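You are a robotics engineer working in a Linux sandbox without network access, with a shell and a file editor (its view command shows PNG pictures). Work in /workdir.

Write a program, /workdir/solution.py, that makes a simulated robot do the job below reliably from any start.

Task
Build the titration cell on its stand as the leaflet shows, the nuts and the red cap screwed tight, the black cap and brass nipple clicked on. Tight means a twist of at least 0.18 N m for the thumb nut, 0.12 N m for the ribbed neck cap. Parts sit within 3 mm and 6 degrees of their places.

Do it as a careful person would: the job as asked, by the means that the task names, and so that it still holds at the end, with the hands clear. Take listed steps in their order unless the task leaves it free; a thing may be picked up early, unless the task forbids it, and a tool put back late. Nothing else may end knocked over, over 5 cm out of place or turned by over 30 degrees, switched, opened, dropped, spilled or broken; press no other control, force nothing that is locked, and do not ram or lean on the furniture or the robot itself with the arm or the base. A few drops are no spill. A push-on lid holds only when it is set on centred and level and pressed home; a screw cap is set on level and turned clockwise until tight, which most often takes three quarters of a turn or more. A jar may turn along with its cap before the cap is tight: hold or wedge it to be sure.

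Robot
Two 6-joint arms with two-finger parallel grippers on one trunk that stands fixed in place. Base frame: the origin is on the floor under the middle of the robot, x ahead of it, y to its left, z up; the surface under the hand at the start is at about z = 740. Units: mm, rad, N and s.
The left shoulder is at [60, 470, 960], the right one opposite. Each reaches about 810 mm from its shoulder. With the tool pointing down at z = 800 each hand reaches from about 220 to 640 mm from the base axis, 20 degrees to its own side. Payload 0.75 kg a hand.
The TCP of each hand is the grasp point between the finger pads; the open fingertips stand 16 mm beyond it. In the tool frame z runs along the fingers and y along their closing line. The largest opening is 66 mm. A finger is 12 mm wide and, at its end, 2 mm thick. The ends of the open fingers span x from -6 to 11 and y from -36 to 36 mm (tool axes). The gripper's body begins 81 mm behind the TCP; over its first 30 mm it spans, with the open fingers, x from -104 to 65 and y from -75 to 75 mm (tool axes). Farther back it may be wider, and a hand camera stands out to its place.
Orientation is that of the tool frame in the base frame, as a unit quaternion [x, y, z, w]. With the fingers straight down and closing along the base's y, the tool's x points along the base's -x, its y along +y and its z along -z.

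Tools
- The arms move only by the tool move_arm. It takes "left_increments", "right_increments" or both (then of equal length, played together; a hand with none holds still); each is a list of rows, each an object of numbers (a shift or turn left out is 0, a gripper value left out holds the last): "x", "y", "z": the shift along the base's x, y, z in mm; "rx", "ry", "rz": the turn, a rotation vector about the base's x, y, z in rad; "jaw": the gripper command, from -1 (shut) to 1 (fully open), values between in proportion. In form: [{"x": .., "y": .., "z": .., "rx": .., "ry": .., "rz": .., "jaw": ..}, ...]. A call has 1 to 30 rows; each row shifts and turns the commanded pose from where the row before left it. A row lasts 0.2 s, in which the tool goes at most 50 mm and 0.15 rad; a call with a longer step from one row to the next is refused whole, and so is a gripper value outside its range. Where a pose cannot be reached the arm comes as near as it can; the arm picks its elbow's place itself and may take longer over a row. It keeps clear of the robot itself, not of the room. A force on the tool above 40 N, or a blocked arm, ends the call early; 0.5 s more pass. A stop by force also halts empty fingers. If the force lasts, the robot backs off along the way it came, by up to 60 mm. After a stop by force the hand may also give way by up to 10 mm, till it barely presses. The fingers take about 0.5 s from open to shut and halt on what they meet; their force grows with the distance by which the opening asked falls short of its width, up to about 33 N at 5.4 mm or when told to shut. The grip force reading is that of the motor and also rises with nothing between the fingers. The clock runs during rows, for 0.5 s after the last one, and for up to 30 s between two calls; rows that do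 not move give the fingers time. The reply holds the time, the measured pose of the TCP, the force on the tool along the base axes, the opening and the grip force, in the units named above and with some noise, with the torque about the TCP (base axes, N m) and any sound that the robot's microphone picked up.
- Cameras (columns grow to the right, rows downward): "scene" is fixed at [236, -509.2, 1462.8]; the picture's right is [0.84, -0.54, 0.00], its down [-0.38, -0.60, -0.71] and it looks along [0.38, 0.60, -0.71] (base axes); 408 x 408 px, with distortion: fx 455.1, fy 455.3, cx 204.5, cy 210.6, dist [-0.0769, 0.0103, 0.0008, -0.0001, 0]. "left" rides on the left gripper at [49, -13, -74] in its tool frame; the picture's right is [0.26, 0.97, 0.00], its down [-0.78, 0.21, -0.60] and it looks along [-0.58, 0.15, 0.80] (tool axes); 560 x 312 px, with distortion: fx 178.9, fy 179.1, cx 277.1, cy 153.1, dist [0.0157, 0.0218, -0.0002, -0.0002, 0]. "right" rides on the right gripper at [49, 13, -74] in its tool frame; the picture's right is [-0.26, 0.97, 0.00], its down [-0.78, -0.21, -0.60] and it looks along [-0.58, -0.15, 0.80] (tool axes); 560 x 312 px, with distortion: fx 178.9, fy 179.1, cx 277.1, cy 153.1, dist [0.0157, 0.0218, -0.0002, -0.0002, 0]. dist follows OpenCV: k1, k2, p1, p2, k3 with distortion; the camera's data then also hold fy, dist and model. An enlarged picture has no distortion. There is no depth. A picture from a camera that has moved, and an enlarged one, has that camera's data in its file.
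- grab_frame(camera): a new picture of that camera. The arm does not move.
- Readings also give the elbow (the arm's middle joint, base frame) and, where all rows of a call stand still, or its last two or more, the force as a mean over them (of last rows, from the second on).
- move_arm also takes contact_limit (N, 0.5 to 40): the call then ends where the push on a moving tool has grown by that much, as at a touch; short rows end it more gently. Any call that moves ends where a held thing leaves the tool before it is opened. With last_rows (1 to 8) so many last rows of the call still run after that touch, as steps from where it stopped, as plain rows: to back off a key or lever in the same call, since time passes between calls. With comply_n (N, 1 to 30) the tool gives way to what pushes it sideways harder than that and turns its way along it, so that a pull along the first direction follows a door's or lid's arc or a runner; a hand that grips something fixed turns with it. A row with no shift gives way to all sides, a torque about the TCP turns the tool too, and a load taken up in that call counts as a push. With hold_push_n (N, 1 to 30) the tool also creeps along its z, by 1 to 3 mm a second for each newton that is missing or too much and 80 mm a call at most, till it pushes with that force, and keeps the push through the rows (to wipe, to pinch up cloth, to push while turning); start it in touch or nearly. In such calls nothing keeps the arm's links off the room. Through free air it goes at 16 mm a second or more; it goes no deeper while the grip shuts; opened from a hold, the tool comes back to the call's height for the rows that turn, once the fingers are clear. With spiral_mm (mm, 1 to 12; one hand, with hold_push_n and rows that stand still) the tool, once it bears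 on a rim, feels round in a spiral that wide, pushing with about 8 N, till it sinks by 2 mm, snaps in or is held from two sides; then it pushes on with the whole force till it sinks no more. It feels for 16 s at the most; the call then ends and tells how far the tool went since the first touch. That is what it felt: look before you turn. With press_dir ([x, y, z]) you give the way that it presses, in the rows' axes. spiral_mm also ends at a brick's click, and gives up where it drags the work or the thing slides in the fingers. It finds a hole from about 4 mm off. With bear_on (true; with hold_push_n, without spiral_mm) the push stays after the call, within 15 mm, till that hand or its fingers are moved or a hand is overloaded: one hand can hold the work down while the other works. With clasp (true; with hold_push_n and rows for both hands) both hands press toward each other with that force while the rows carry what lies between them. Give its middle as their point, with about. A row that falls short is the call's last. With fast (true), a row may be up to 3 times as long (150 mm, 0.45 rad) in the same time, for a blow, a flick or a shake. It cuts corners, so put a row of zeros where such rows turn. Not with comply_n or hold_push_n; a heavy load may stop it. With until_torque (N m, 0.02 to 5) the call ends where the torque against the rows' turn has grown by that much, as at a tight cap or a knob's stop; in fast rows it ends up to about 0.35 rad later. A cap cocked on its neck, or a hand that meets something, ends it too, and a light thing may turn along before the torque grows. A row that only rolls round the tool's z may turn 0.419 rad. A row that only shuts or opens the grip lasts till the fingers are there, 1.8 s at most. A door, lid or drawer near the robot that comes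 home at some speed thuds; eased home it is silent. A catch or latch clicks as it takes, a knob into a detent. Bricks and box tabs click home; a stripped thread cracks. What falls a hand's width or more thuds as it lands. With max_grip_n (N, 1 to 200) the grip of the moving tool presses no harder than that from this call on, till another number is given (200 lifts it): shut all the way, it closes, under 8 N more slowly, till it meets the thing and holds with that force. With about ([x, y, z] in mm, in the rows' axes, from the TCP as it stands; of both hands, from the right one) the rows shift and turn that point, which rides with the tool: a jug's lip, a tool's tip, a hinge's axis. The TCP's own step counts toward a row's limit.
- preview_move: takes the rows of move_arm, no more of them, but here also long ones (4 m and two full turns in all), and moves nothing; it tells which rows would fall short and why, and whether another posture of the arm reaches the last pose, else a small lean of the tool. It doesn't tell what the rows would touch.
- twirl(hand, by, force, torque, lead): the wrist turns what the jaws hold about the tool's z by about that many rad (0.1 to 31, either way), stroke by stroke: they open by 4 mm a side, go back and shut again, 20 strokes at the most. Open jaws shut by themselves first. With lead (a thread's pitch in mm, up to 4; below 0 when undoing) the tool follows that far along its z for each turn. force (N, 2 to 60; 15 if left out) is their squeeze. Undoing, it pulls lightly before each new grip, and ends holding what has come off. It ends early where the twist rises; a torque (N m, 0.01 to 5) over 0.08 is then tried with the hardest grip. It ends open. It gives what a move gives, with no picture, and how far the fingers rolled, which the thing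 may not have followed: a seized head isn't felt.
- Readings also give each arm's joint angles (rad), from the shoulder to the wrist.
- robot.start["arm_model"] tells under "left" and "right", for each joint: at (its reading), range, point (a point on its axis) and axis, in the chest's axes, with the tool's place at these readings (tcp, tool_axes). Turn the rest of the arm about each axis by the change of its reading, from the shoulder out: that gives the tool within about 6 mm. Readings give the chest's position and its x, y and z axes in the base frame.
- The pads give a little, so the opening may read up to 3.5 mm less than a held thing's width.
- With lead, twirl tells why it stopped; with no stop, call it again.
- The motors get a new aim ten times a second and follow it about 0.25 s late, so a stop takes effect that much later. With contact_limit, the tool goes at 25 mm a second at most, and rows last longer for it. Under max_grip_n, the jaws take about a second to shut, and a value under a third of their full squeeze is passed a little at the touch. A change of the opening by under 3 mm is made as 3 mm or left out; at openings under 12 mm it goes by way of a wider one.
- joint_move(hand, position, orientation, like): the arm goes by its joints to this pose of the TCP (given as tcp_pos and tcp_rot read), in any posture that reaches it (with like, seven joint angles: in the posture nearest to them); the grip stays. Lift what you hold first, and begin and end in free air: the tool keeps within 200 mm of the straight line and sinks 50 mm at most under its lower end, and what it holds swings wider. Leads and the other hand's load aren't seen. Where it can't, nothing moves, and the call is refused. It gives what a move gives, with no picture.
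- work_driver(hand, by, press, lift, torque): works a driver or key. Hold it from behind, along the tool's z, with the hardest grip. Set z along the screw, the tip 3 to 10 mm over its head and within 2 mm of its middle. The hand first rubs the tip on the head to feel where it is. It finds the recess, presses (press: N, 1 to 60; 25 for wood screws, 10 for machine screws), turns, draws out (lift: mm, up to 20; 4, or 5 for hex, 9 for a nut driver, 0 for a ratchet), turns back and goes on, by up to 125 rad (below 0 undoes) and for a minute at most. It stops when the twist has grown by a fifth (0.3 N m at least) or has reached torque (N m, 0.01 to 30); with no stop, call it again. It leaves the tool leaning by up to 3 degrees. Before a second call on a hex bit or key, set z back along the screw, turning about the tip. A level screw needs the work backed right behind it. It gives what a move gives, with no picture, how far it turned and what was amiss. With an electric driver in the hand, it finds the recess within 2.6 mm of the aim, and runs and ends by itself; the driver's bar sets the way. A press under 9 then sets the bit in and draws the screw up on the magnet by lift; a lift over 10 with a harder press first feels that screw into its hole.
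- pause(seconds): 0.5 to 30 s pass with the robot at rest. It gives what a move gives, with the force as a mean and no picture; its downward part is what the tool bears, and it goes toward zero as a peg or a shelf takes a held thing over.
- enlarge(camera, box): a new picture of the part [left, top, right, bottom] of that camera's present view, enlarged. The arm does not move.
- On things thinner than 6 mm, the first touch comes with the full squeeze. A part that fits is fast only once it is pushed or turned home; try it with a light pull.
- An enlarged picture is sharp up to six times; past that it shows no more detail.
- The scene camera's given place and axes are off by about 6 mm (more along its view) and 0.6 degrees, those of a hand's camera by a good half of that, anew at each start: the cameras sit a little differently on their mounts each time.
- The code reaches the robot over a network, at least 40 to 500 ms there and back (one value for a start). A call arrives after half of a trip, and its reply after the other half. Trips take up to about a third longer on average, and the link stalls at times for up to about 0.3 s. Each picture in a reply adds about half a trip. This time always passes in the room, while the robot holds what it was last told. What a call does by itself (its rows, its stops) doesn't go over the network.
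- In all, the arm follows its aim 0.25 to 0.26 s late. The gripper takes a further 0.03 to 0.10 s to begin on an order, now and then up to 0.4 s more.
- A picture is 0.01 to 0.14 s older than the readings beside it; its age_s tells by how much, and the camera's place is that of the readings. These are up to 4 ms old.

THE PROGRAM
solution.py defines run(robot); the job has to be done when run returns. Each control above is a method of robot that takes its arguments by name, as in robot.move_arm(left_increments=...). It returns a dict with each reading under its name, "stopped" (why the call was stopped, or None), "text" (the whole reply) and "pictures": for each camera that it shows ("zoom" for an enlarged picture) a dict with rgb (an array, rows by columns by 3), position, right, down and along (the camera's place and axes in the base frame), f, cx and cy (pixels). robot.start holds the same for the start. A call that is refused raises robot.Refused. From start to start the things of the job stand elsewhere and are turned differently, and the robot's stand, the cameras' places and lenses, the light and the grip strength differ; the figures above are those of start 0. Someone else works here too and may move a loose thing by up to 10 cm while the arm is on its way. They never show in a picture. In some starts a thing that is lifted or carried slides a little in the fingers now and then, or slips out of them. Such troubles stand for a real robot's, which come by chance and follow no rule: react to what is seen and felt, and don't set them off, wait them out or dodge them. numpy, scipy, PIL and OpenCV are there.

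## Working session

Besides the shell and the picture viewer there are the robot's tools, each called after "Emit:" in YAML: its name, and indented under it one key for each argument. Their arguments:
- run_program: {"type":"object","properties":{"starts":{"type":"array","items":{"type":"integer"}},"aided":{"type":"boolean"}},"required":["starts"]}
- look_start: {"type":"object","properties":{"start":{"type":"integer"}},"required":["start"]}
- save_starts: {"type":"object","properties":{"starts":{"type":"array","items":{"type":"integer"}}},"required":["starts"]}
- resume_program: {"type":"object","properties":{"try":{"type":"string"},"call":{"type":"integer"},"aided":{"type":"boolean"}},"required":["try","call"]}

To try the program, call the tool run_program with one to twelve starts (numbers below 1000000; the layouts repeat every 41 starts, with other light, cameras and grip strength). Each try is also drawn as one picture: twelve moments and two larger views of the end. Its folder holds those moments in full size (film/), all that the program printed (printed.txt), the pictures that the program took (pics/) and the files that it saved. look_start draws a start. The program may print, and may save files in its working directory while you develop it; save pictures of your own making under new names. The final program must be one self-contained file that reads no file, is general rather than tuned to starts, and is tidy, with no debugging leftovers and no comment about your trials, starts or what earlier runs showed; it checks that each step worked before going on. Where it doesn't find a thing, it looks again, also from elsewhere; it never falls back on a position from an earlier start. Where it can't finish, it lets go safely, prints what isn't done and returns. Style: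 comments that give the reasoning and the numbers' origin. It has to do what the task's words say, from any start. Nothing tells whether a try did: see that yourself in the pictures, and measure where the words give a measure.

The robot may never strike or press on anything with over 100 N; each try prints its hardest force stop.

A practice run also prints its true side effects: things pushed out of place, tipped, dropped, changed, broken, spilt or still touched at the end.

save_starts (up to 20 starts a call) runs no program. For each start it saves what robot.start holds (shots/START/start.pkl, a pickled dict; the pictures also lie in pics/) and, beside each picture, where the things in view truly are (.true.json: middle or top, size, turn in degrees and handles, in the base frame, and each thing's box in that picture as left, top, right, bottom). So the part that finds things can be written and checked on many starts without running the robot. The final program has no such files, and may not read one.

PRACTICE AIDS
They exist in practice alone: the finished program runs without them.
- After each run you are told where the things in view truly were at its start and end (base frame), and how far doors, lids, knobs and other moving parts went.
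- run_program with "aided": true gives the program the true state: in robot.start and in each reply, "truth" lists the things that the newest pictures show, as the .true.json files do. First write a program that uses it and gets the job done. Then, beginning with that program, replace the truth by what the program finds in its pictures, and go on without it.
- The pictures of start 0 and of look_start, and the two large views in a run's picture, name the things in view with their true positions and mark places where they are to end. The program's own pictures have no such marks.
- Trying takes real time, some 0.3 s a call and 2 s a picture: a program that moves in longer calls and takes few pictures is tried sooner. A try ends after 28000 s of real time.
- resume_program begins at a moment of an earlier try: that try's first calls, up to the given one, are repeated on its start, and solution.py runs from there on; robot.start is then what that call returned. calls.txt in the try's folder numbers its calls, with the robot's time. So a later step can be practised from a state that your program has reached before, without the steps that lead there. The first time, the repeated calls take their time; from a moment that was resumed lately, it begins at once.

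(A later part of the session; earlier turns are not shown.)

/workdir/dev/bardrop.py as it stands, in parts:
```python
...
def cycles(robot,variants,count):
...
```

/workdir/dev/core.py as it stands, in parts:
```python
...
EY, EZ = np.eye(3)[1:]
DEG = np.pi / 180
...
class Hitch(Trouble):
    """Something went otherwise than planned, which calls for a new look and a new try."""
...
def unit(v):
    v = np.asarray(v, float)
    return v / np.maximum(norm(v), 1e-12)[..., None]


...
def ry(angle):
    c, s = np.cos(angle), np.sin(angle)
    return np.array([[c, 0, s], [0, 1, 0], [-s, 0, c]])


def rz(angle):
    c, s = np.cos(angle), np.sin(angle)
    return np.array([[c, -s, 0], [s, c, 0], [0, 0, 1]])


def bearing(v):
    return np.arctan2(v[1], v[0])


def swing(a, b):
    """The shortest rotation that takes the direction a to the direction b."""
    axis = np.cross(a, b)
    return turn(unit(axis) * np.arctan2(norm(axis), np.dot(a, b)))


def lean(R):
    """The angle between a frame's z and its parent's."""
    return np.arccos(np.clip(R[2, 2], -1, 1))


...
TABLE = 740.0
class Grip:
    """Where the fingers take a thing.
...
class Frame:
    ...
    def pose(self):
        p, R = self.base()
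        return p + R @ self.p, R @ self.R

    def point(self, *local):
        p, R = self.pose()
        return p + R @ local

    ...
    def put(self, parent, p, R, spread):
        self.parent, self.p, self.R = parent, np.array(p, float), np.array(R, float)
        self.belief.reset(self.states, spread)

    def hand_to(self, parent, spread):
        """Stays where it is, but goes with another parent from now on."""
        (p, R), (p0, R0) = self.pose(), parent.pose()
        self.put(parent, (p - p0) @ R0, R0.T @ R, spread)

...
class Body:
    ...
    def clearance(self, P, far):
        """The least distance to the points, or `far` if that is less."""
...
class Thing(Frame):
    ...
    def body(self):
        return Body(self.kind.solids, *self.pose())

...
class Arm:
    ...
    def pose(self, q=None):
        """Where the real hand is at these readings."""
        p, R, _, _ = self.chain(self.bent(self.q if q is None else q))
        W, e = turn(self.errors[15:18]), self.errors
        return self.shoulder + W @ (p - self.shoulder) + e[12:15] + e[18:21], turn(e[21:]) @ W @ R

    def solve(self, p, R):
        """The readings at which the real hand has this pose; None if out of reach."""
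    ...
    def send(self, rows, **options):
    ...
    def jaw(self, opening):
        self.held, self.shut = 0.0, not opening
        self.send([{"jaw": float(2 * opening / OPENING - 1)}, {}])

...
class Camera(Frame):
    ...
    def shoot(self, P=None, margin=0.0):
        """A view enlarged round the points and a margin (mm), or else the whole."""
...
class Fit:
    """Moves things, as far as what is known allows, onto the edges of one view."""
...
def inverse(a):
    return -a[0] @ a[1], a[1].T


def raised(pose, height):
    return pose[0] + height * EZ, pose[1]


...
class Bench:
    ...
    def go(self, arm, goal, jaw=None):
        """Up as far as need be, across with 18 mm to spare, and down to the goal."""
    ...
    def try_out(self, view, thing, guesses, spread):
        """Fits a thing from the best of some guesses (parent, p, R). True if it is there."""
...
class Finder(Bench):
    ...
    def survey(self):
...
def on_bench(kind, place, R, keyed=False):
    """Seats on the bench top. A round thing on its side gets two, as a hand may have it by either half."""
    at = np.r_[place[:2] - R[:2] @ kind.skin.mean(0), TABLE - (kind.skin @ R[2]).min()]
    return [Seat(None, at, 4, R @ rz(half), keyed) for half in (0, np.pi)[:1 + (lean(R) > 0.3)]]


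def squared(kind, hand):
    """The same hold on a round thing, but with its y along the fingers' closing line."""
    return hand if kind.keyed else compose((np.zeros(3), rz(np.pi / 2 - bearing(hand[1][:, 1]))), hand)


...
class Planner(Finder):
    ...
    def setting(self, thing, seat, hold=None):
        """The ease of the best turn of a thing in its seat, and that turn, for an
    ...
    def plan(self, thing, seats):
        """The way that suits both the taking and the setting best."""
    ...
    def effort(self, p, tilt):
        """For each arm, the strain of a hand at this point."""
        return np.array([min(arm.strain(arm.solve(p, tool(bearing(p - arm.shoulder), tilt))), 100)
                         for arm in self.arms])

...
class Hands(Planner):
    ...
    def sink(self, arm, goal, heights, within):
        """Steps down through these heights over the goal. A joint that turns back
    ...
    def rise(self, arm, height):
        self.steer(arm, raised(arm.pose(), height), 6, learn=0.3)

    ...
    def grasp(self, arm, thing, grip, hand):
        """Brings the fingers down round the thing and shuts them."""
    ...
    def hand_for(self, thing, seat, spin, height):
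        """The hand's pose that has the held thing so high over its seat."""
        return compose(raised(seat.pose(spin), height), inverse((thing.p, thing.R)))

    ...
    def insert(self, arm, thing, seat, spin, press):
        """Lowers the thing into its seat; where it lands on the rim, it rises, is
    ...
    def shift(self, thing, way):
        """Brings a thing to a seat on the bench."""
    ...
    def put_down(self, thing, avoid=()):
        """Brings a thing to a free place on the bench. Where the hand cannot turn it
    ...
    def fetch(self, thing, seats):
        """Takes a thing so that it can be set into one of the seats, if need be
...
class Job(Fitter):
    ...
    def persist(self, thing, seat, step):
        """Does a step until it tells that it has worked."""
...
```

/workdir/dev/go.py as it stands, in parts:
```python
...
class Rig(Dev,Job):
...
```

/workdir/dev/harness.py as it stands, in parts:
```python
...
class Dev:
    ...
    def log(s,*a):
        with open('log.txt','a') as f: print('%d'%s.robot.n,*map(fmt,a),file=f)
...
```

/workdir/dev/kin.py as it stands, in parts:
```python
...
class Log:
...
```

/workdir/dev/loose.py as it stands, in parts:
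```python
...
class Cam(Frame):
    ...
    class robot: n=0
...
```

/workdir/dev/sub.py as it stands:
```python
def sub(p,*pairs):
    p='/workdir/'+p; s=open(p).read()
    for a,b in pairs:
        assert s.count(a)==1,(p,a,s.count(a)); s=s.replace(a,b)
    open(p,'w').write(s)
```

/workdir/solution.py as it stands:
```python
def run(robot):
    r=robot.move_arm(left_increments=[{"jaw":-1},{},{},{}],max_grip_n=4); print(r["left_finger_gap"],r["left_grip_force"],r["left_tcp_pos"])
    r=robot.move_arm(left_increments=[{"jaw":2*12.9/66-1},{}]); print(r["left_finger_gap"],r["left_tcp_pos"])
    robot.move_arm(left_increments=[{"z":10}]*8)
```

```bash
cd /workdir; cat dev/bardrop.py; echo -----; cat dev/poke0.py; echo ------; cat dev/dropplot.py; ls -la --time-style=full-iso dev/bardrop.py dev/poke0.py; ls -d runs/*/ | awk -F_ '{print $1}' | uniq -c | tail -28 | tr '\n' ' '; grep -l "DROP" runs/*/log.txt | head
```

```text
from go import *
def cycles(robot,variants,count):
    g=Rig(Log(robot)); g.flaws=[]
    g.survey(); bar=g.named['stir bar']; kind=bar.kind
    g.persist(bar,None,lambda: g.put_down(bar) or True)
    place=bar.point(0,0,12.5); g.log('place',place); out=open('drops.txt','w')
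    todo=itertools.cycle(variants); R=rz(bearing(bar.pose()[1][:,2]))@ry(np.pi/2)
    for i in range(count):
        def cycle():
            v=next(todo)
            seats=on_bench(kind,place,R,True)+on_bench(kind,place,rz(np.pi)@R,True)
            way=g.fetch(bar,seats); arm,seat=way.arm,way.seat
            spin=g.setting(arm,bar,seat,inverse((bar.p,bar.R)))[1]
            goal=g.hand_for(bar,seat,spin,v.get('h',36))
            if v.get('tilt'):
                c=goal[0]+goal[1]@[3.5,0,8]; W=turn(goal[1][:,1]*v['tilt']*DEG); goal=(c+W@(goal[0]-c),W@goal[1])
            g.go(arm,arm.solve(*raised(goal,20))); g.sink(arm,goal,(12,4,0),9)
            if v.get('light'):
                arm.send([{'jaw':-1.},{},{}],max_grip_n=v['light'])
            gap=arm.gap; p0=bar.point(0,0,12.5); R0=bar.pose()[1]; ax=unit(R0[:,2]*[1,1,0]); tx=arm.pose()[1][:,0]
            pitch=np.arcsin(R0[2,2]*np.sign(ax@tx))/DEG; ax=ax*np.sign(ax@tx)
            arm.held,arm.shut=0.,False
            arm.send([{'jaw':float(2*v.get('open',12.9)/66-1)},{}],**({'max_grip_n':200} if v.get('light') and not v.get('slow') else {}))
            if v.get('slow'): arm.send([{}],max_grip_n=200)
            Rl=rz(bearing(R0[:,2]))@ry(np.pi/2); q=np.r_[p0[:2],TABLE+4.45]
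            bar.put(None,q-Rl[:,2]*12.5,Rl,[3,3,0.3,0.02,0.02,0.1])
            arm.jaw(30)
            view=arm.camera.shoot(q[None],35)
            guesses=[(None,q+d*ax-(rz(a)@Rl)[:,2]*12.5,rz(a)@Rl) for d in (0,-4,4,-8,8,-12,12,-18,18) for a in (0,.25,-.25)]
            ok=g.try_out(view,bar,guesses,[3,3,0.3,0.02,0.02,0.15])
            d=bar.point(0,0,12.5)-q
            print(v['name'],round(pitch,1),int(bool(ok)),gap,round(d@ax,1),round(d@np.cross(EZ,ax),1),round(np.arcsin(bar.pose()[1][:,2]@np.cross(EZ,ax))/DEG,1),round(lean(-arm.pose()[1])/DEG),g.robot.n,file=out,flush=True)
            if not ok: raise Hitch('lost')
            return True
        try: g.persist(bar,None,cycle)
        except Trouble as e: print(e); break
-----
from go import *
def bar_truth(g,cup):
    r=g.robot.grab_frame(camera='scene'); T={t['name']:t for t in r['truth']}
    for cam in ('left','right'):
        if 'small stir bar' in T and 'cell cup' in T: break
        r=g.robot.grab_frame(camera=cam); T.update({t['name']:t for t in r['truth']})
    if 'small stir bar' not in T: return None
    b,c=T['small stir bar'],T['cell cup']; return np.subtract(b['centre'],c['centre'])[:2],b['yaw']-90
def setup(robot,run):
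    g=resume(robot,run,'stir_bar'); g.stop=None
    rod,cup,bar=(g.named[n] for n in ('gas inlet','cup','stir bar'))
    seat=Seat(cup,(0,0,3+1.8-rod.kind.foot),70)
    arm=g.fetch(rod,[seat]).arm; spin=g.line_up(arm,rod,seat)
    def at(xy,h=0):
        p,R=g.hand_for(rod,seat,spin,h); return p+np.r_[xy,0],R
    def tip(): return rod.point(0,0,rod.kind.foot)-cup.point(0,0,3)
    return g,arm,rod,cup,bar,at,tip
def state(bar,cup): return (bar.point(0,0,12.5)-cup.pose()[0])[:2],unit(bar.pose()[1][:2,2])
def look(g,arm,bar,cup,rod):
    bar.loosen([3,3,0.05,0,0,0.2]); ok=[]
    for cam in (arm.other.camera,arm.camera):
        v=cam.shoot(cup.point(0,0,12)[None],36); ok+=[g.fit(v,cup,cup.parent),g.fit(v,rod),g.fit(v,bar)]
    c,u=state(bar,cup); g.log('LOOK',ok,c,bearing(u)/DEG,'truth',bar_truth(g,cup))
------
import sys,glob,numpy as np,cv2
rows=[]
for k,f in enumerate(sorted(glob.glob('/workdir/runs/%s_*/drops.txt'%sys.argv[1]))):
    rows+=[(k,l.split()[0],*map(float,l.split()[1:])) for l in open(f)]
names=sorted({r[1] for r in rows}); W=520
im=np.full((480,W*len(names),3),255,np.uint8)
for j,n in enumerate(names):
    X=lambda t:int(j*W+W/2+t*60); Y=lambda d:int(240-d*12)
    for t in range(-4,5): cv2.line(im,(X(t),0),(X(t),480),(220,220,220)); cv2.putText(im,str(t),(X(t),475),0,.4,(0,0,0))
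    for d in (-10,-3,0,3,10): cv2.line(im,(j*W,Y(d)),(j*W+W,Y(d)),(200,200,200)); cv2.putText(im,str(d),(j*W,Y(d)),0,.4,(0,0,0))
    cv2.putText(im,n,(j*W+30,20),0,.7,(0,0,0),2)
    for r in rows:
        if r[1]==n: cv2.circle(im,(X(r[2]),Y(r[5])),4,[(255,0,0),(0,150,0),(0,0,255),(0,150,150),(150,0,150),(0,0,0)][r[0]%6],-1 if r[3] else 1)
cv2.imwrite('/tmp/m.png',im)
for n in names:
    a=np.array([r[2:] for r in rows if r[1]==n]); print(n,len(a),'lost',int((a[:,1]==0).sum()),'|along| pct',np.percentile(abs(a[:,3]),[50,80,95,100]).round(1),'|across|',np.percentile(abs(a[:,4]),[50,80,95,100]).round(1),'gap',a[:,2].mean().round(1))
-rw-r--r-- 1 agent agent 2271 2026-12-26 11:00:29.316914381 +0000 dev/bardrop.py
-rw-r--r-- 1 agent agent 1280 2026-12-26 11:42:27.647409467 +0000 dev/poke0.py
      1 runs/067       1 runs/068       8 runs/069       6 runs/070      12 runs/071      12 runs/072       1 runs/073       4 runs/074       3 runs/075      10 runs/076       1 runs/077       1 runs/078      12 runs/079      12 runs/080       6 runs/081      12 runs/082       1 runs/083       1 runs/084       1 runs/085       8 runs/086       1 runs/087       1 runs/088       8 runs/089       8 runs/090       5 runs/091       1 runs/092       1 runs/093       1 runs/094 runs/062_start41/log.txt
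```

```bash
cd /workdir; ls runs/*/drops.txt; for r in $(ls runs/*/drops.txt | cut -d/ -f2 | cut -d_ -f1 | sort -u); do echo run $r; python3 dev/dropplot.py $r; done; ls runs/073* runs/077* runs/078* | head -40; tail -30 runs/073*/log.txt | cut -c1-170
```

```text
runs/074_start205/drops.txt
runs/074_start206/drops.txt
runs/074_start207/drops.txt
runs/074_start208/drops.txt
runs/075_start205/drops.txt
runs/075_start207/drops.txt
runs/075_start208/drops.txt
run 074
A 6 lost 0 |along| pct [1.2 1.3 1.7 1.8] |across| [0.2 0.6 0.8 0.8] gap 0.1
B 6 lost 0 |along| pct [0.3 0.4 1.  1.2] |across| [0.2 0.4 0.5 0.5] gap 0.1
C 29 lost 0 |along| pct [0.  0.  0.3 4.9] |across| [ 5.7 14.3 14.3 14.3] gap 7.9
run 075
A 87 lost 7 |along| pct [ 1.4  8.8 18.  21.2] |across| [ 0.6  1.1  5.2 14.6] gap 7.0
B 83 lost 13 |along| pct [ 1.5 11.5 18.  28.4] |across| [ 0.5  0.9  1.5 12.1] gap 8.0
runs/073_start180:
calls.txt
film
film.png
pics
printed.txt
solution.py

runs/077_start25:
calls.txt
film
film.png
fits
loads.txt
log.pkl
log.txt
pics
printed.txt
solution.py

runs/078_start25:
calls.txt
film
film.png
fits
loads.txt
log.pkl
log.txt
pics
printed.txt
solution.pytail: cannot open 'runs/073*/log.txt' for reading: No such file or directory
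```

```bash
cd /workdir; cat runs/075_start205/solution.py | tail -12; python3 dev/dropplot.py 075; tail -40 runs/078*/log.txt | grep -v "^[0-9]*\.[0-9]* " | cut -c1-190; cat runs/078*/solution.py | tail -30
```

```text
import sys; sys.path.insert(0,'/workdir/dev')
from bardrop import *
def run(robot): cycles(robot,[dict(name=n,tilt=t,light=l) for t in (0,1,-1,0,2,-2,0,1.5,-1.5,3) for n,l in (('A',0),('B',3))],50)
A 87 lost 7 |along| pct [ 1.4  8.8 18.  21.2] |across| [ 0.6  1.1  5.2 14.6] gap 7.0
B 83 lost 13 |along| pct [ 1.5 11.5 18.  28.4] |across| [ 0.5  0.9  1.5 12.1] gap 8.0
299 LOOK [np.True_, np.True_, np.False_, np.True_, np.True_, np.False_] [15.4  1.7] -90.38 truth (array([14.,  1.]), -269.0)
300    sink 6.0 [-0.3  0.8 -1. ] [-4.5  2.9  0.1]
301    sink 3.0 [-0.1 -0.2 -0.1] [-3.8  2.5  0.8]
302    sink 0.0 [-0.3 -0.3  0. ] [ 1.4 -0.3  1.2]
303 down 8 [13.9  1.1 10. ] [ 1.5 -0.1  1.7]
304 down 6.50 [15.1  1.   9.9] [-4.3  2.   1.7]
305 down 5 [16.1 -0.  10.1] [-3.6  3.5  2.2]
306 down 3.50 [17.3 -0.2  9.7] [ 1.2 -0.1  4.9]
307 drag 2 [17.1 -0.7  9.9] [-3.6  2.9  3.1]
308 drag 4 [17.1 -1.8  9.8] [-3.9  4.9  4.6]
309 drag 6 [18.3 -5.2  9.8] [-3.4  3.6  3.9]
313 LOOK [np.True_, np.True_, np.True_, np.True_, np.True_, np.False_] [14.8 -1.9] -92.29 truth (array([15., -2.]), 88.0)
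314    sink 6.0 [-1.8 -0.6 -0.2] [-3.6  2.8 -0.6]
315    sink 3.0 [-0.5 -1.8  2. ] [-3.7  2.4  2.3]
316    sink 0.0 [-1.6 -0.4  1.9] [-0.8  0.3  3.6]
317    sink 14.0 [ 1.2  0.9 -1.1] [-0.5  0.3 -3.7]
318    sink 7.0 [ 0.8  0.6 -0.9] [-0.4  0.6  3.2]
319    sink 3.0 [-0.8 -0.   0.1] [-0.9 -0.1  3.2]
320    sink 0.0 [-0.6 -0.7  2.2] [-7.9  4.5  4.8]
321 down 6 [ 21.6 -10.9  11.1] [-3.2  1.1  7.7]
322 down 3 [21.1 -9.6  2.7] [-1.5 -0.7  2.9]
323 down 0 [21.2 -9.4  2. ] [-3.4  3.1  6.7]
324 push 6 [21.1 -9.3  2.3] 6.59 [ 3.2 -4.  -2.4]
325 push 3 [21.4 -7.9  2.3] 6.79 [ 5.8 -3.2 -1.3]
329 LOOK [np.True_, np.False_, np.True_, np.True_, np.False_, np.False_] [12.3 -1.9] -96.79 truth (array([11., -2.]), 83.0)
import sys; sys.path.insert(0,'/workdir/dev')
from poke0 import *
def run(robot):
    g,arm,rod,cup,bar,at,tip=setup(robot,'076_start25')
    c,u=state(bar,cup); n=np.array([-u[1],u[0]]); n*=np.sign(n@c); g.log('start',c,bearing(u)/DEG,bar_truth(g,cup))
    g.sink(arm,at(c,15),(50,30,15,5,0),1.0)
    g.vantage(arm.other,cup.point(0,0,7),[bar.body()],15)
    look(g,arm,bar,cup,rod)
    # top drag sideways
    for h in (10,8,6.5,5,3.5): g.steer(arm,at(c,h),learn=0); g.log('down',h,tip(),arm.force)
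    for k in (3,6,9): g.steer(arm,at(c-k*n,4),1.5,learn=0); g.log('drag',k,tip(),arm.force)
    g.steer(arm,at(c-9*n,15)); look(g,arm,bar,cup,rod)
    # top drag along
    c,u=state(bar,cup); u*=-np.sign(u@c)
    g.sink(arm,at(c,10),(6,3,0),1.0)
    for h in (8,6.5,5,3.5): g.steer(arm,at(c,h),learn=0); g.log('down',h,tip(),arm.force)
    for k in (2,4,6): g.steer(arm,at(c+k*u,4),1.5,learn=0); g.log('drag',k,tip(),arm.force)
    g.steer(arm,at(c+6*u,15)); look(g,arm,bar,cup,rod)
    # side push at one end
    c,u=state(bar,cup); n=np.array([-u[1],u[0]]); n*=np.sign(n@c); s=c+7*u
    g.sink(arm,at(s+9*n,10),(6,3,0),1.0)
    for h in (6,3,0): g.steer(arm,at(s+9*n,h),learn=0); g.log('down',h,tip(),arm.force)
    for k in (6,3): g.steer(arm,at(s+k*n,0),1.5,learn=0); g.log('push',k,tip(),(tip()[:2]-s)@n,arm.force)
    g.steer(arm,at(s+4*n,15)); look(g,arm,bar,cup,rod)
```

View /tmp/m.png

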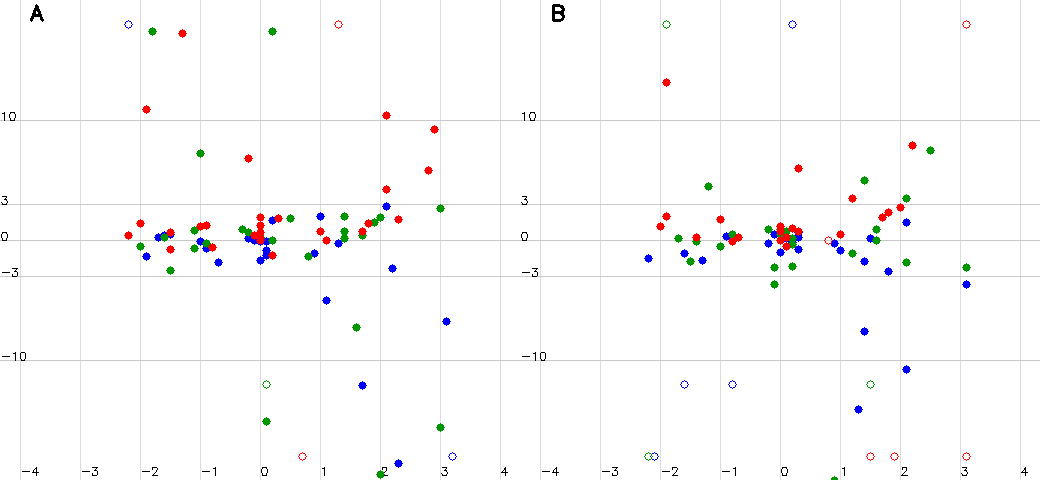

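```bash
cd /workdir; python3 - <<'E'
import sys; sys.path.insert(0,'dev')
from sub import sub
sub('dev/bardrop.py',("g.setting(arm,bar,seat,inverse((bar.p,bar.R)))[1]","g.setting(bar,seat)[1]"))
E
cat > solution.py <<'E'
import sys; sys.path.insert(0,'/workdir/dev')
from bardrop import *
def run(robot): cycles(robot,[dict(name='H%d'%h,h=h) for h in (36,32,28,24)],60)
E
```

```text
(no output)
```

Emit:
run_program:
  starts: [288,289,290,291,292,293]

```text
start 288: the program ran to its end; ended at 2432 s after 1392 calls; force stops 0; side effects: none; picture: runs/095_start288/film.png
truly, at the start (base frame, mm): cell stand middle [447.0, 98.0, 813.0], turned -92.0 degrees; cell cup middle [583.0, 144.0, 777.0], turned -68.0 degrees; cell gasket middle [412.0, 250.0, 745.0], turned -103.0 degrees; cell head middle [463.0, 417.0, 754.0], turned -85.0 degrees; spacer middle [475.0, -70.0, 784.0], turned -106.0 degrees; spacer middle [460.0, -123.0, 784.0], turned -106.0 degrees; small stir bar middle [444.0, -176.0, 756.0], turned -106.0 degrees; joint sleeve middle [422.0, -55.0, 754.0], turned -106.0 degrees; joint sleeve middle [407.0, -107.0, 754.0], turned -106.0 degrees; joint sleeve middle [391.0, -160.0, 754.0], turned -106.0 degrees; septum plug middle [376.0, -213.0, 751.0], turned -106.0 degrees; generator electrode middle [644.0, -132.0, 806.0], turned -105.0 degrees; indicator electrode middle [618.0, -228.0, 810.0], turned -105.0 degrees; gas inlet middle [657.0, -83.0, 807.0], turned -105.0 degrees; bead tube middle [631.0, -180.0, 848.0], turned -105.0 degrees; vent stopper middle [428.0, -228.0, 754.0], turned -106.0 degrees
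truly, at the end (base frame, mm): cell stand middle [447.0, 98.0, 813.0], turned -92.0 degrees; cell cup middle [583.0, 144.0, 777.0], turned -68.0 degrees; cell gasket middle [412.0, 250.0, 745.0], turned -103.0 degrees; cell head middle [463.0, 417.0, 754.0], turned -85.0 degrees; spacer middle [460.0, -123.0, 784.0], turned -106.0 degrees; small stir bar middle [503.0, -259.0, 744.0], turned -169.0 degrees; joint sleeve middle [422.0, -55.0, 754.0], turned -106.0 degrees; joint sleeve middle [407.0, -107.0, 754.0], turned -106.0 degrees; joint sleeve middle [391.0, -160.0, 754.0], turned -106.0 degrees; septum plug middle [376.0, -213.0, 751.0], turned -107.0 degrees; generator electrode middle [644.0, -132.0, 806.0], turned -105.0 degrees; indicator electrode middle [618.0, -228.0, 810.0], turned -105.0 degrees; gas inlet middle [657.0, -83.0, 807.0], turned -105.0 degrees; bead tube middle [631.0, -180.0, 848.0], turned -105.0 degrees; vent stopper middle [428.0, -228.0, 754.0], turned -107.0 degrees; thumb nut middle [598.0, 229.0, 748.0], turned -97.0 degrees

start 289: the program ran to its end; ended at 1914 s after 1418 calls; force stops 0; side effects: none; picture: runs/095_start289/film.png
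truly, at the start (base frame, mm): cell stand middle [524.0, 77.0, 813.0], turned -78.0 degrees; cell cup middle [625.0, 241.0, 777.0], turned -68.0 degrees; cell gasket middle [369.0, 151.0, 745.0], turned -77.0 degrees; cell head middle [458.0, 390.0, 754.0], turned -64.0 degrees; spacer middle [443.0, -90.0, 784.0], turned -63.0 degrees; spacer middle [468.0, -139.0, 784.0], turned -63.0 degrees; small stir bar middle [493.0, -188.0, 756.0], turned -63.0 degrees; joint sleeve middle [394.0, -115.0, 754.0], turned -63.0 degrees; joint sleeve middle [419.0, -164.0, 754.0], turned -63.0 degrees; joint sleeve middle [444.0, -213.0, 754.0], turned -63.0 degrees; septum plug middle [469.0, -262.0, 751.0], turned -63.0 degrees; generator electrode middle [638.0, -130.0, 806.0], turned -75.0 degrees; indicator electrode middle [663.0, -227.0, 810.0], turned -75.0 degrees; gas inlet middle [626.0, -82.0, 807.0], turned -75.0 degrees; bead tube middle [651.0, -179.0, 848.0], turned -75.0 degrees; vent stopper middle [518.0, -237.0, 754.0], turned -63.0 degrees
truly, at the end (base frame, mm): cell stand middle [524.0, 77.0, 813.0], turned -78.0 degrees; cell cup middle [625.0, 241.0, 777.0], turned -68.0 degrees; cell gasket middle [369.0, 151.0, 745.0], turned -77.0 degrees; cell head middle [458.0, 390.0, 754.0], turned -64.0 degrees; spacer middle [443.0, -90.0, 784.0], turned -63.0 degrees; spacer middle [468.0, -139.0, 784.0], turned -63.0 degrees; small stir bar middle [315.0, -176.0, 744.0], turned -28.0 degrees; joint sleeve middle [394.0, -115.0, 754.0], turned -63.0 degrees; joint sleeve middle [419.0, -164.0, 754.0], turned -63.0 degrees; joint sleeve middle [444.0, -213.0, 754.0], turned -63.0 degrees; septum plug middle [469.0, -262.0, 751.0], turned -63.0 degrees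; generator electrode middle [638.0, -130.0, 806.0], turned -75.0 degrees; indicator electrode middle [663.0, -227.0, 810.0], turned -75.0 degrees; gas inlet middle [626.0, -82.0, 807.0], turned -75.0 degrees; bead tube middle [651.0, -179.0, 848.0], turned -75.0 degrees; vent stopper middle [518.0, -237.0, 754.0], turned -63.0 degrees

start 290: the program ran to its end; ended at 1392 s after 1190 calls; force stops 0; side effects: none; picture: runs/095_start290/film.png
truly, at the start (base frame, mm): cell stand middle [468.0, 82.0, 813.0], turned -81.0 degrees; cell cup middle [644.0, 215.0, 777.0], turned -90.0 degrees; cell gasket middle [484.0, 230.0, 745.0], turned -86.0 degrees; cell head middle [483.0, 368.0, 754.0], turned -92.0 degrees; spacer middle [444.0, -84.0, 784.0], turned -55.0 degrees; spacer middle [476.0, -129.0, 784.0], turned -55.0 degrees; small stir bar middle [508.0, -174.0, 756.0], turned -55.0 degrees; joint sleeve middle [400.0, -116.0, 754.0], turned -55.0 degrees; joint sleeve middle [431.0, -161.0, 754.0], turned -55.0 degrees; joint sleeve middle [463.0, -206.0, 754.0], turned -55.0 degrees; septum plug middle [495.0, -251.0, 751.0], turned -55.0 degrees; generator electrode middle [652.0, -124.0, 806.0], turned -98.0 degrees; indicator electrode middle [639.0, -223.0, 810.0], turned -98.0 degrees; gas inlet middle [659.0, -74.0, 807.0], turned -98.0 degrees; bead tube middle [645.0, -173.0, 848.0], turned -98.0 degrees; vent stopper middle [540.0, -219.0, 754.0], turned -55.0 degrees
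truly, at the end (base frame, mm): cell stand middle [468.0, 82.0, 813.0], turned -81.0 degrees; cell cup middle [644.0, 215.0, 777.0], turned -90.0 degrees; cell gasket middle [484.0, 230.0, 745.0], turned -86.0 degrees; cell head middle [483.0, 368.0, 754.0], turned -92.0 degrees; spacer middle [444.0, -84.0, 784.0], turned -55.0 degrees; spacer middle [476.0, -129.0, 784.0], turned -55.0 degrees; small stir bar middle [371.0, -282.0, 744.0], turned -88.0 degrees; joint sleeve middle [400.0, -116.0, 754.0], turned -55.0 degrees; joint sleeve middle [431.0, -161.0, 754.0], turned -55.0 degrees; joint sleeve middle [463.0, -206.0, 754.0], turned -55.0 degrees; septum plug middle [495.0, -251.0, 751.0], turned -55.0 degrees; generator electrode middle [652.0, -124.0, 806.0], turned -98.0 degrees; indicator electrode middle [639.0, -223.0, 810.0], turned -98.0 degrees; gas inlet middle [659.0, -74.0, 807.0], turned -98.0 degrees; bead tube middle [645.0, -173.0, 848.0], turned -98.0 degrees; thumb nut middle [601.0, 313.0, 748.0], turned -62.0 degrees

start 291: the program ran to its end; ended at 1675 s after 1185 calls; force stops 0; side effects: none; picture: runs/095_start291/film.png
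truly, at the start (base frame, mm): cell stand middle [462.0, 99.0, 813.0], turned -81.0 degrees; cell cup middle [654.0, 102.0, 777.0], turned -84.0 degrees; cell gasket middle [465.0, 248.0, 745.0], turned -93.0 degrees; cell head middle [472.0, 398.0, 754.0], turned -74.0 degrees; spacer middle [366.0, -95.0, 784.0], turned -54.0 degrees; spacer middle [398.0, -140.0, 784.0], turned -54.0 degrees; small stir bar middle [430.0, -185.0, 756.0], turned -54.0 degrees; joint sleeve middle [321.0, -127.0, 754.0], turned -54.0 degrees; joint sleeve middle [353.0, -172.0, 754.0], turned -54.0 degrees; joint sleeve middle [385.0, -217.0, 754.0], turned -54.0 degrees; septum plug middle [418.0, -261.0, 751.0], turned -54.0 degrees; generator electrode middle [602.0, -193.0, 806.0], turned -92.0 degrees; indicator electrode middle [598.0, -293.0, 810.0], turned -92.0 degrees; gas inlet middle [603.0, -143.0, 807.0], turned -92.0 degrees; bead tube middle [600.0, -243.0, 848.0], turned -92.0 degrees; vent stopper middle [462.0, -229.0, 754.0], turned -54.0 degrees
truly, at the end (base frame, mm): cell stand middle [462.0, 99.0, 813.0], turned -81.0 degrees; cell cup middle [654.0, 102.0, 777.0], turned -84.0 degrees; cell gasket middle [465.0, 248.0, 745.0], turned -93.0 degrees; cell head middle [472.0, 398.0, 754.0], turned -74.0 degrees; spacer middle [365.0, -95.0, 784.0], turned -55.0 degrees; spacer middle [397.0, -140.0, 784.0], turned -55.0 degrees; small stir bar middle [474.0, -195.0, 744.0], turned 175.0 degrees; joint sleeve middle [321.0, -127.0, 754.0], turned -55.0 degrees; joint sleeve middle [353.0, -172.0, 754.0], turned -54.0 degrees; joint sleeve middle [384.0, -217.0, 754.0], turned -54.0 degrees; septum plug middle [416.0, -262.0, 751.0], turned -54.0 degrees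; generator electrode middle [602.0, -193.0, 806.0], turned -92.0 degrees; indicator electrode middle [598.0, -293.0, 810.0], turned -92.0 degrees; gas inlet middle [603.0, -143.0, 807.0], turned -92.0 degrees; bead tube middle [600.0, -243.0, 848.0], turned -92.0 degrees; vent stopper middle [461.0, -230.0, 754.0], turned -55.0 degrees
no hand can bring the stir bar to its place

start 292: the program ran to its end; ended at 755 s after 340 calls; force stops 0; side effects: none; picture: runs/095_start292/film.png
truly, at the start (base frame, mm): cell stand middle [463.0, 68.0, 813.0], turned -90.0 degrees; cell cup middle [646.0, 153.0, 777.0], turned -100.0 degrees; cell gasket middle [435.0, 214.0, 745.0], turned -118.0 degrees; cell head middle [474.0, 420.0, 754.0], turned -111.0 degrees; spacer middle [509.0, -66.0, 784.0], turned -87.0 degrees; spacer middle [513.0, -121.0, 784.0], turned -87.0 degrees; small stir bar middle [516.0, -176.0, 756.0], turned -87.0 degrees; joint sleeve middle [455.0, -69.0, 754.0], turned -87.0 degrees; joint sleeve middle [458.0, -124.0, 754.0], turned -87.0 degrees; joint sleeve middle [461.0, -179.0, 754.0], turned -87.0 degrees; septum plug middle [464.0, -234.0, 751.0], turned -87.0 degrees; generator electrode middle [635.0, -172.0, 806.0], turned -91.0 degrees; indicator electrode middle [632.0, -272.0, 810.0], turned -91.0 degrees; gas inlet middle [636.0, -122.0, 807.0], turned -91.0 degrees; bead tube middle [633.0, -222.0, 848.0], turned -91.0 degrees; vent stopper middle [519.0, -231.0, 754.0], turned -87.0 degrees
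truly, at the end (base frame, mm): cell stand middle [463.0, 68.0, 813.0], turned -90.0 degrees; cell cup middle [646.0, 153.0, 777.0], turned -100.0 degrees; cell gasket middle [435.0, 214.0, 745.0], turned -118.0 degrees; cell head middle [474.0, 420.0, 754.0], turned -111.0 degrees; spacer middle [510.0, -67.0, 784.0], turned -87.0 degrees; spacer middle [513.0, -122.0, 784.0], turned -87.0 degrees; small stir bar middle [249.0, -336.0, 744.0], turned -55.0 degrees; joint sleeve middle [455.0, -70.0, 754.0], turned -87.0 degrees; joint sleeve middle [458.0, -125.0, 754.0], turned -87.0 degrees; joint sleeve middle [461.0, -180.0, 754.0], turned -87.0 degrees; septum plug middle [464.0, -235.0, 751.0], turned -87.0 degrees; generator electrode middle [635.0, -172.0, 806.0], turned -91.0 degrees; indicator electrode middle [632.0, -272.0, 810.0], turned -91.0 degrees; gas inlet middle [636.0, -122.0, 807.0], turned -91.0 degrees; bead tube middle [633.0, -222.0, 848.0], turned -91.0 degrees; vent stopper middle [519.0, -232.0, 754.0], turned -87.0 degrees
no hand can bring the stir bar to its place

start 293: the program ran to its end; ended at 1402 s after 1265 calls; force stops 0; side effects: none; picture: runs/095_start293/film.png
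truly, at the start (base frame, mm): cell stand middle [475.0, 91.0, 813.0], turned -88.0 degrees; cell cup middle [630.0, 108.0, 777.0], turned -63.0 degrees; cell gasket middle [338.0, 206.0, 745.0], turned -52.0 degrees; cell head middle [387.0, 375.0, 754.0], turned -81.0 degrees; spacer middle [399.0, -101.0, 784.0], turned -60.0 degrees; spacer middle [426.0, -149.0, 784.0], turned -60.0 degrees; small stir bar middle [454.0, -197.0, 756.0], turned -60.0 degrees; joint sleeve middle [351.0, -129.0, 754.0], turned -60.0 degrees; joint sleeve middle [379.0, -176.0, 754.0], turned -60.0 degrees; joint sleeve middle [406.0, -224.0, 754.0], turned -60.0 degrees; septum plug middle [433.0, -272.0, 751.0], turned -60.0 degrees; generator electrode middle [579.0, -182.0, 806.0], turned -94.0 degrees; indicator electrode middle [571.0, -282.0, 810.0], turned -94.0 degrees; gas inlet middle [582.0, -132.0, 807.0], turned -94.0 degrees; bead tube middle [575.0, -232.0, 848.0], turned -94.0 degrees; vent stopper middle [481.0, -245.0, 754.0], turned -60.0 degrees
truly, at the end (base frame, mm): cell stand middle [475.0, 91.0, 813.0], turned -88.0 degrees; cell cup middle [630.0, 108.0, 777.0], turned -63.0 degrees; cell gasket middle [338.0, 206.0, 745.0], turned -52.0 degrees; cell head middle [387.0, 375.0, 754.0], turned -81.0 degrees; spacer middle [399.0, -101.0, 784.0], turned -60.0 degrees; spacer middle [426.0, -149.0, 784.0], turned -60.0 degrees; small stir bar middle [279.0, -199.0, 744.0], turned 157.0 degrees; joint sleeve middle [351.0, -129.0, 754.0], turned -60.0 degrees; joint sleeve middle [379.0, -176.0, 754.0], turned -60.0 degrees; joint sleeve middle [406.0, -224.0, 754.0], turned -60.0 degrees; septum plug middle [433.0, -272.0, 751.0], turned -60.0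 degrees; generator electrode middle [579.0, -182.0, 806.0], turned -94.0 degrees; indicator electrode middle [571.0, -282.0, 810.0], turned -94.0 degrees; gas inlet middle [582.0, -132.0, 807.0], turned -94.0 degrees; bead tube middle [575.0, -232.0, 848.0], turned -94.0 degrees; vent stopper middle [481.0, -245.0, 754.0], turned -60.0 degrees
```

```bash
cd /workdir; python3 dev/dropplot.py 095; cat > /tmp/a.py <<'E'
import glob,numpy as np,sys
rows=[]
for f in sorted(glob.glob('/workdir/runs/%s_*/drops.txt'%sys.argv[1])):
    R=[(l.split()[0],*map(float,l.split()[1:])) for l in open(f)]
    print(f.split('/')[-2],len(R),'tilt',sorted({r[7] for r in R}))
    for n in sorted({r[0] for r in R}): print('  ',n,' '.join(('%.0f'%r[4] if r[2] else 'L') for r in R if r[0]==n))
    rows+=R
for n in sorted({r[0] for r in rows}):
    a=np.array([r[1:] for r in rows if r[0]==n]); bad=(a[:,1]==0)|(np.hypot(a[:,3],a[:,4])>3)|(abs(a[:,5])>6)
    print(n,len(a),'bad',bad.sum())
E
cp /tmp/a.py dev/dropstat.py; python3 dev/dropstat.py 095
```

```text
H24 75 lost 2 |along| pct [ 1.1  4.  18.8 29.4] |across| [ 0.7  1.1  1.5 15. ] gap 7.2
H28 76 lost 3 |along| pct [ 1.   2.3 18.  29.4] |across| [0.6 0.9 2.7 7.4] gap 7.2
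H32 77 lost 4 |along| pct [ 0.9  2.2 12.  18. ] |across| [0.6 0.9 2.5 5.7] gap 7.2
H36 79 lost 8 |along| pct [ 0.8  2.8 18.  25.3] |across| [0.5 0.9 1.9 6.7] gap 7.2
095_start288 60 tilt [20.0, 21.0]
   H24 -0 19 -2 -2 -2 -2 -2 -2 -1 -1 -1 -2 -2 10 -2
   H28 -2 -2 -2 -1 -1 -2 -2 -2 -2 -2 -2 -3 -2 -3 -2
   H32 1 -2 -1 -2 -3 -2 -1 -2 -3 2 -1 8 -2 -2 -2
   H36 -0 -1 -2 -1 -3 -1 -3 -3 -4 -3 -3 -1 -2 -2 -0
095_start289 69 tilt [0.0, 1.0, 28.0]
   H24 1 -2 0 0 -1 1 -0 -0 -1 -0 -0 -2 -0 2 -0 5
   H28 2 L L 0 0 17 -1 29 -0 22 0 1 1 -0 0 1 -0
   H32 -2 -0 0 -1 15 -1 L L -1 -1 1 -1 -1 L 0 0 1 -0
   H36 -0 -0 7 -0 0 L L -2 0 0 L -0 1 1 L 0 -0 -1
095_start290 61 tilt [0.0, 1.0]
   H24 2 2 28 -1 -0 1 0 0 20 1 1 4 1 -1 1
   H28 -1 2 -0 -0 1 0 0 -0 -1 -2 2 -0 19 -0 1
   H32 -1 -1 2 0 0 -1 -2 3 0 1 -0 1 2 -1 -0
   H36 3 0 -1 -1 L -0 -0 6 0 1 0 1 -2 1 1 25
095_start291 53 tilt [19.0, 20.0, 28.0, 30.0]
   H24 2 -0 0 0 -0 -19 -13 -14 0 1 L 0 0
   H28 -8 -0 -0 1 0 1 1 0 0 -1 1 14 0
   H32 -1 -6 0 1 -1 -0 -0 -15 -1 -8 -0 3 0
   H36 L -1 -1 -0 0 0 -0 0 -0 -1 -1 0 17 L
095_start292 1 tilt [19.0]
   H36 L
095_start293 63 tilt [0.0, 1.0, 10.0]
   H24 2 L 1 29 1 -0 6 1 0 1 0 -1 6 17 -1 5
   H28 -1 2 L 2 -0 -0 13 18 1 0 -0 -0 0 -2 1 -0
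   H32 0 2 -1 0 L -1 -0 0 -1 1 0 2 0 0 -0 -1
   H36 -3 -0 1 1 1 -0 0 -0 -0 -0 -0 -2 2 1 -2
H24 75 bad 17
H28 76 bad 13
H32 77 bad 13
H36 79 bad 14
```

```bash
cd /workdir; ls -la dev/attic; cat dev/pour.py; for d in runs/070_*; do echo "== $d"; cat $d/printed.txt | tail -2 | cut -c1-200; grep -E "SEATED bar|LOST|AGAIN|FAILED|pour|TEXT" $d/log.txt | cut -c1-150 | tail -14; done; cat runs/070_start124/solution.py
```

```text
total 72
drwxr-xr-x 2 agent agent  4096 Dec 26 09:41 .
drwxr-xr-x 4 agent agent  4096 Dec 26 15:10 ..
-rw-r--r-- 1 agent agent 20749 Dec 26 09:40 80_skills_pour.py
-rw-r--r-- 1 agent agent 16747 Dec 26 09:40 90_job_pour.py
-rw-r--r-- 1 agent agent 16747 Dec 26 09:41 90_job_pour_last.py
from go import *
def force_pour(n=1):
    """Makes the first n looks into the cup after a drop report the bar 5 mm off."""
    old,look=Job.drop_in,Job.lies_in; left=[n]; fresh=[False]
    def drop_in(s,*a):
        old(s,*a); left[0]-=1; fresh[0]=True
    def lies_in(s,bar,seat):
        ok=look(s,bar,seat)
        s.log('true offset' if fresh[0] else 'after pour',ok,bar.point(0,0,12.5)-seat.pose()[0])
        if fresh[0] and left[0]>=0: bar.p=bar.p+[6,0,0]
        fresh[0]=False
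        return ok
    Job.drop_in,Job.lies_in=drop_in,lies_in
== runs/070_start124
FAILED after ['cup'] Trouble('no hand can bring the stir bar to its place')
275 SEATED bar [9.5 4.  0. ] 0.54
275 pour (np.float64(3.2650533074325407), 'left', array([334.8, 489.3, 817.5]), array([ 0.1, -0.8, -0.5]), np.float64(45.99107920433782))
294 poured [346.3 426.6 777.6] [ 0.1 -0.8 -0.5] [-3.   1.9  1.5]
314 LOST cup it has slid in the fingers
347 after pour False [-64.1 286.6 -38.8]
477 FAILED Traceback (most recent call last):
  File "/workdir/dev/pour.py", line 6, in drop_in
== runs/070_start127
FAILED after ['cup'] Trouble('no hand can bring the stir bar to its place')
264 SEATED bar [ 3.2 -1.5 -0. ] -0.20
264 pour (np.float64(3.3580181420338153), 'left', array([334.8, 489.3, 817.5]), array([ 0.1, -0.8, -0.5]), np.float64(46.01844815108141))
281 poured [347.5 426.3 777.5] [ 0.2 -0.8 -0.5] [-2.9  2.1  1.5]
313 after pour False [-33.3 280.9 -39.1]
339 FAILED Traceback (most recent call last):
  File "/workdir/dev/pour.py", line 6, in drop_in
== runs/070_start129
stopped after stir bar
263 SEATED bar [4.  3.9 0. ] 0.25
263 pour (np.float64(3.4798870843695555), 'left', array([514.8,  30.7, 817.5]), array([ 0.1,  0.8, -0.5]), np.float64(46.04651713238031))
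285 poured [525.1  93.4 774.1] [ 0.1  0.8 -0.5] [-4.9  2.1  3.1]
316 after pour False [149.1 118.7 -41.7]
355 SEATED bar [ 4.4 -4.   0. ] 0.16
355 pour (np.float64(3.476992223745059), 'left', array([514.8,  30.7, 817.5]), array([ 0.1,  0.8, -0.5]), np.float64(45.93968195278638))
375 poured [525.6  93.8 775.2] [ 0.1  0.8 -0.5] [-4.3  1.9  0.9]
415 after pour False [168.8 120.8 -40.9]
454 pour (np.float64(3.4817041532873754), 'left', array([514.8,  30.7, 817.5]), array([ 0.1,  0.8, -0.5]), np.float64(45.96191770652288))
474 poured [525.4  93.8 774.4] [ 0.1  0.8 -0.5] [-4.8  1.8  1.3]
508 after pour False [167.8 121.5 -41.6]
544 SEATED bar [ 0.2 -0.3  0. ] -0.96
== runs/070_start133
FAILED after ['cup'] Trouble('no hand can bring the stir bar to its place')
286 SEATED bar [7.6 2.6 0. ] 1.31
286 pour (np.float64(2.5676392831903394), 'left', array([547.9, 310.2, 817.5]), array([-0.8, -0.3, -0.5]), np.float64(51.030292130362035))
306 poured [488.  289.4 775.5] [-0.8 -0.3 -0.5] [-0.5  2.6  2.3]
335 after pour False [ 31.1 167.2 -40.9]
446 FAILED Traceback (most recent call last):
  File "/workdir/dev/pour.py", line 6, in drop_in
== runs/070_start137
stopped after stir bar
324 TEXT stopped in row 7 (right hand): the held thing left the tool; the commanded pose is now the measured one
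325 LOST cup it slipped out of the right hand
378 after pour True [ 7.7 -6.7  0. ]
386 after pour True [ 7.6 -6.9  0. ]
386 SEATED bar [ 2.5 10.   0. ] 21.03
386 pour (np.float64(3.7659059361743292), 'right', array([ 414.9, -245.7,  817.5]), array([-0.4,  0.7, -0.5]), np.float64(46.03240320072101))
408 poured [ 382.6 -191.   776.6] [-0.4  0.7 -0.5] [-3.7 -6.2  7. ]
425 LOST cup it is not where it was
477 after pour False [ -48.9 -245.3  -39.9]
543 SEATED bar [-5.6  1.9  0. ] 0.04
543 pour (np.float64(3.765219615275538), 'right', array([ 414.9, -245.7,  817.5]), array([-0.4,  0.7, -0.5]), np.float64(45.96456388124064))
565 poured [ 382.6 -189.9  776.8] [-0.4  0.7 -0.5] [-3.  -4.8  7.3]
623 after pour False [ -50.1 -238.5  -39.6]
694 SEATED bar [-4.5  3.1  0. ] -0.00
== runs/070_start139
FAILED after ['cup'] Trouble('no hand can bring the stir bar to its place')
262 SEATED bar [4.6 4.5 0. ] -0.02
262 pour (np.float64(3.638516070914215), 'right', array([325.1, -74.3, 817.5]), array([ 0.4, -0.7, -0.5]), np.float64(45.9593669135177))
283 poured [ 358.5 -128.   777.6] [ 0.4 -0.7 -0.5] [-4.1 -1.   2.2]
346 after pour False [   2.4 -226.7  -38.5]
418 FAILED Traceback (most recent call last):
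  File "/workdir/dev/pour.py", line 6, in drop_in
import sys; sys.path.insert(0,'/workdir/dev')
from pour import *
def run(robot):
    force_pour(3); go(robot,stop='stir bar')
```

```bash
cd /workdir; cat > dev/bardrop2.py <<'E'
from go import *
import core
Fit.run=__import__('harness')._run      # no overlays
def cycles(robot,variants,count):
    g=Rig(Log(robot)); g.flaws=[]; g.save=lambda n:None
    g.survey(); bar=g.named['stir bar']; kind=bar.kind
    g.persist(bar,None,lambda: g.put_down(bar) or True)
    out=open('drops.txt','w'); rng=np.random.default_rng(int(abs(bar.p[0])*1000))
    bodies=[t.body() for t in g.things if t is not bar]
    grid=np.array([[x,y,TABLE+5] for x in range(280,520,15) for y in range(-330,420,15)])
    free=np.array([min(b.clearance(p[None],90) for b in bodies) for p in grid])
    eff=np.array([np.maximum(g.effort(p+12*EZ,0),g.effort(p+90*EZ,0)) for p in grid])
    k=(free-6*eff.min(1)).argmax(); place=grid[k]; side=g.arms[eff[k].argmin()]
    g.log('place',place,free[k],eff[k]); R=rz(bearing(place-side.shoulder))@ry(np.pi/2)
    todo=itertools.cycle(variants); seats=on_bench(kind,place,R,True)+on_bench(kind,place,rz(np.pi)@R,True)
    def home():
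        g.TILTS=Job.TILTS; kind.grips=[kind.grip]; g.shift(bar,g.fetch(bar,seats)); return True
    g.persist(bar,None,home)
    for i in range(count):
        def cycle():
            v=next(todo); d=v.get('off',0)*rng.choice([-1,1])
            g.TILTS=np.array([0.]); kind.grips=[Grip((8+d,17+d),8.9)]
            way=g.plan(bar,seats)
            if not way.arm or way.ease<-8: home(); return False
            arm,seat=way.arm,way.seat
            g.grasp(arm,bar,way.grip,way.hand); Rg=arm.pose()[1]; c=Rg.T@(bar.point(0,0,12.5)-arm.pose()[0])
            bar.grip=way.grip; bar.hand_to(arm,[.1,.1,.1,.001,.001,.001])
            held,Rb=bar.p+bar.R@[0,0,12.5],swing(bar.R[:,2],unit(bar.R[:,2]*[1,0,1]))@bar.R; held[1]=0
            bar.p,bar.R=inverse(squared(kind,inverse((held-Rb@[0,0,12.5],Rb))))
            g.rise(arm,28)
            spin=g.setting(bar,seat)[1]
            goal=g.hand_for(bar,seat,spin,v.get('h',36))
            g.go(arm,arm.solve(*raised(goal,20))); g.sink(arm,goal,(10,4,0),9)
            if v.get('light'): arm.send([{'jaw':-1.},{},{}],max_grip_n=v['light'])
            if v.get('wait'): arm.send([{}]*v['wait'])
            gap=arm.gap; p0=bar.point(0,0,12.5); R0=bar.pose()[1]; ax=unit(R0[:,2]*[1,1,0]); tx=arm.pose()[1][:,0]
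            pitch=np.arcsin(R0[2,2]*np.sign(ax@tx))/DEG; ax=ax*np.sign(ax@tx); tilt=lean(-arm.pose()[1])/DEG
            arm.held,arm.shut=0.,False
            arm.send([{'jaw':float(2*v.get('open',12.9)/66-1)},{}],**({'max_grip_n':200} if v.get('light') else {}))
            Rl=rz(bearing(R0[:,2]))@ry(np.pi/2); q=np.r_[p0[:2],TABLE+4.45]
            bar.put(None,q-Rl[:,2]*12.5,Rl,[3,3,0.3,0.02,0.02,0.1])
            if arm.gap<28: arm.jaw(30)
            view=arm.camera.shoot(q[None],45)
            guesses=[(None,q+d*ax-(rz(a)@Rl)[:,2]*12.5,rz(a)@Rl) for d in (0,-4,4,-8,8,-12,12,-18,18,-25,25) for a in (0,.25,-.25)]
            ok=g.try_out(view,bar,guesses,[3,3,0.3,0.02,0.02,0.15])
            d=bar.point(0,0,12.5)-q
            print(v['name'],round(pitch,2),int(bool(ok)),gap,round(d@ax,1),round(d@np.cross(EZ,ax),1),round(np.arcsin(bar.pose()[1][:,2]@np.cross(EZ,ax))/DEG,1),round(tilt),g.robot.n,*c.round(1),file=out,flush=True)
            if not ok: raise Hitch('lost')
            return True
        try: g.persist(bar,None,cycle)
        except Trouble as e: print(e); break
E
cat > solution.py <<'E'
import sys; sys.path.insert(0,'/workdir/dev')
from bardrop2 import *
def run(robot): cycles(robot,[dict(name='A'),dict(name='W',open=40),dict(name='Ao',off=2.5),dict(name='Wo',open=40,off=2.5),dict(name='Wh',open=40,h=60)],100)
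E
sed -n 1,60p dev/kin.py | grep -n "class Log" -A22; df -h /workdir | tail -1
```

```text
38:class Log:
39-    def __init__(s,robot):
40-        s.r=robot; s.start=robot.start; s.Refused=robot.Refused; s.n=0; s.f=open('log.pkl','wb'); s.note={}
41-        s.dump('start',{},robot.start)
42-    def dump(s,name,k,r):
43-        d={a:b for a,b in r.items() if a not in('pictures',)}
44-        d['pictures']={c:{a:b for a,b in p.items() if a!='rgb'} for c,p in r.get('pictures',{}).items()}
45-        pickle.dump((s.n,name,k,d,dict(s.note)),s.f); s.f.flush()
46-    def __getattr__(s,name):
47-        def f(**k):
48-            s.n+=1
49-            r=getattr(s.r,name)(**k); s.dump(name,k,r); return r
50-        return f
51-def load(d):
52-    f=open(d+'/log.pkl','rb'); o=[]
53-    while True:
54-        try: o.append(pickle.load(f))
55-        except EOFError: return o
56-class Arm(Kin):
57-    def __init__(s,robot,side):
58-        super().__init__(side,robot.start); s.r=robot; s.qc=s.q0.copy(); s.last=robot.start
59-    def rows(s,qs):
60-        out=[]; p0,R0=s.fk(s.qc)
/dev/vda        252G   23G   59G  28% /
```

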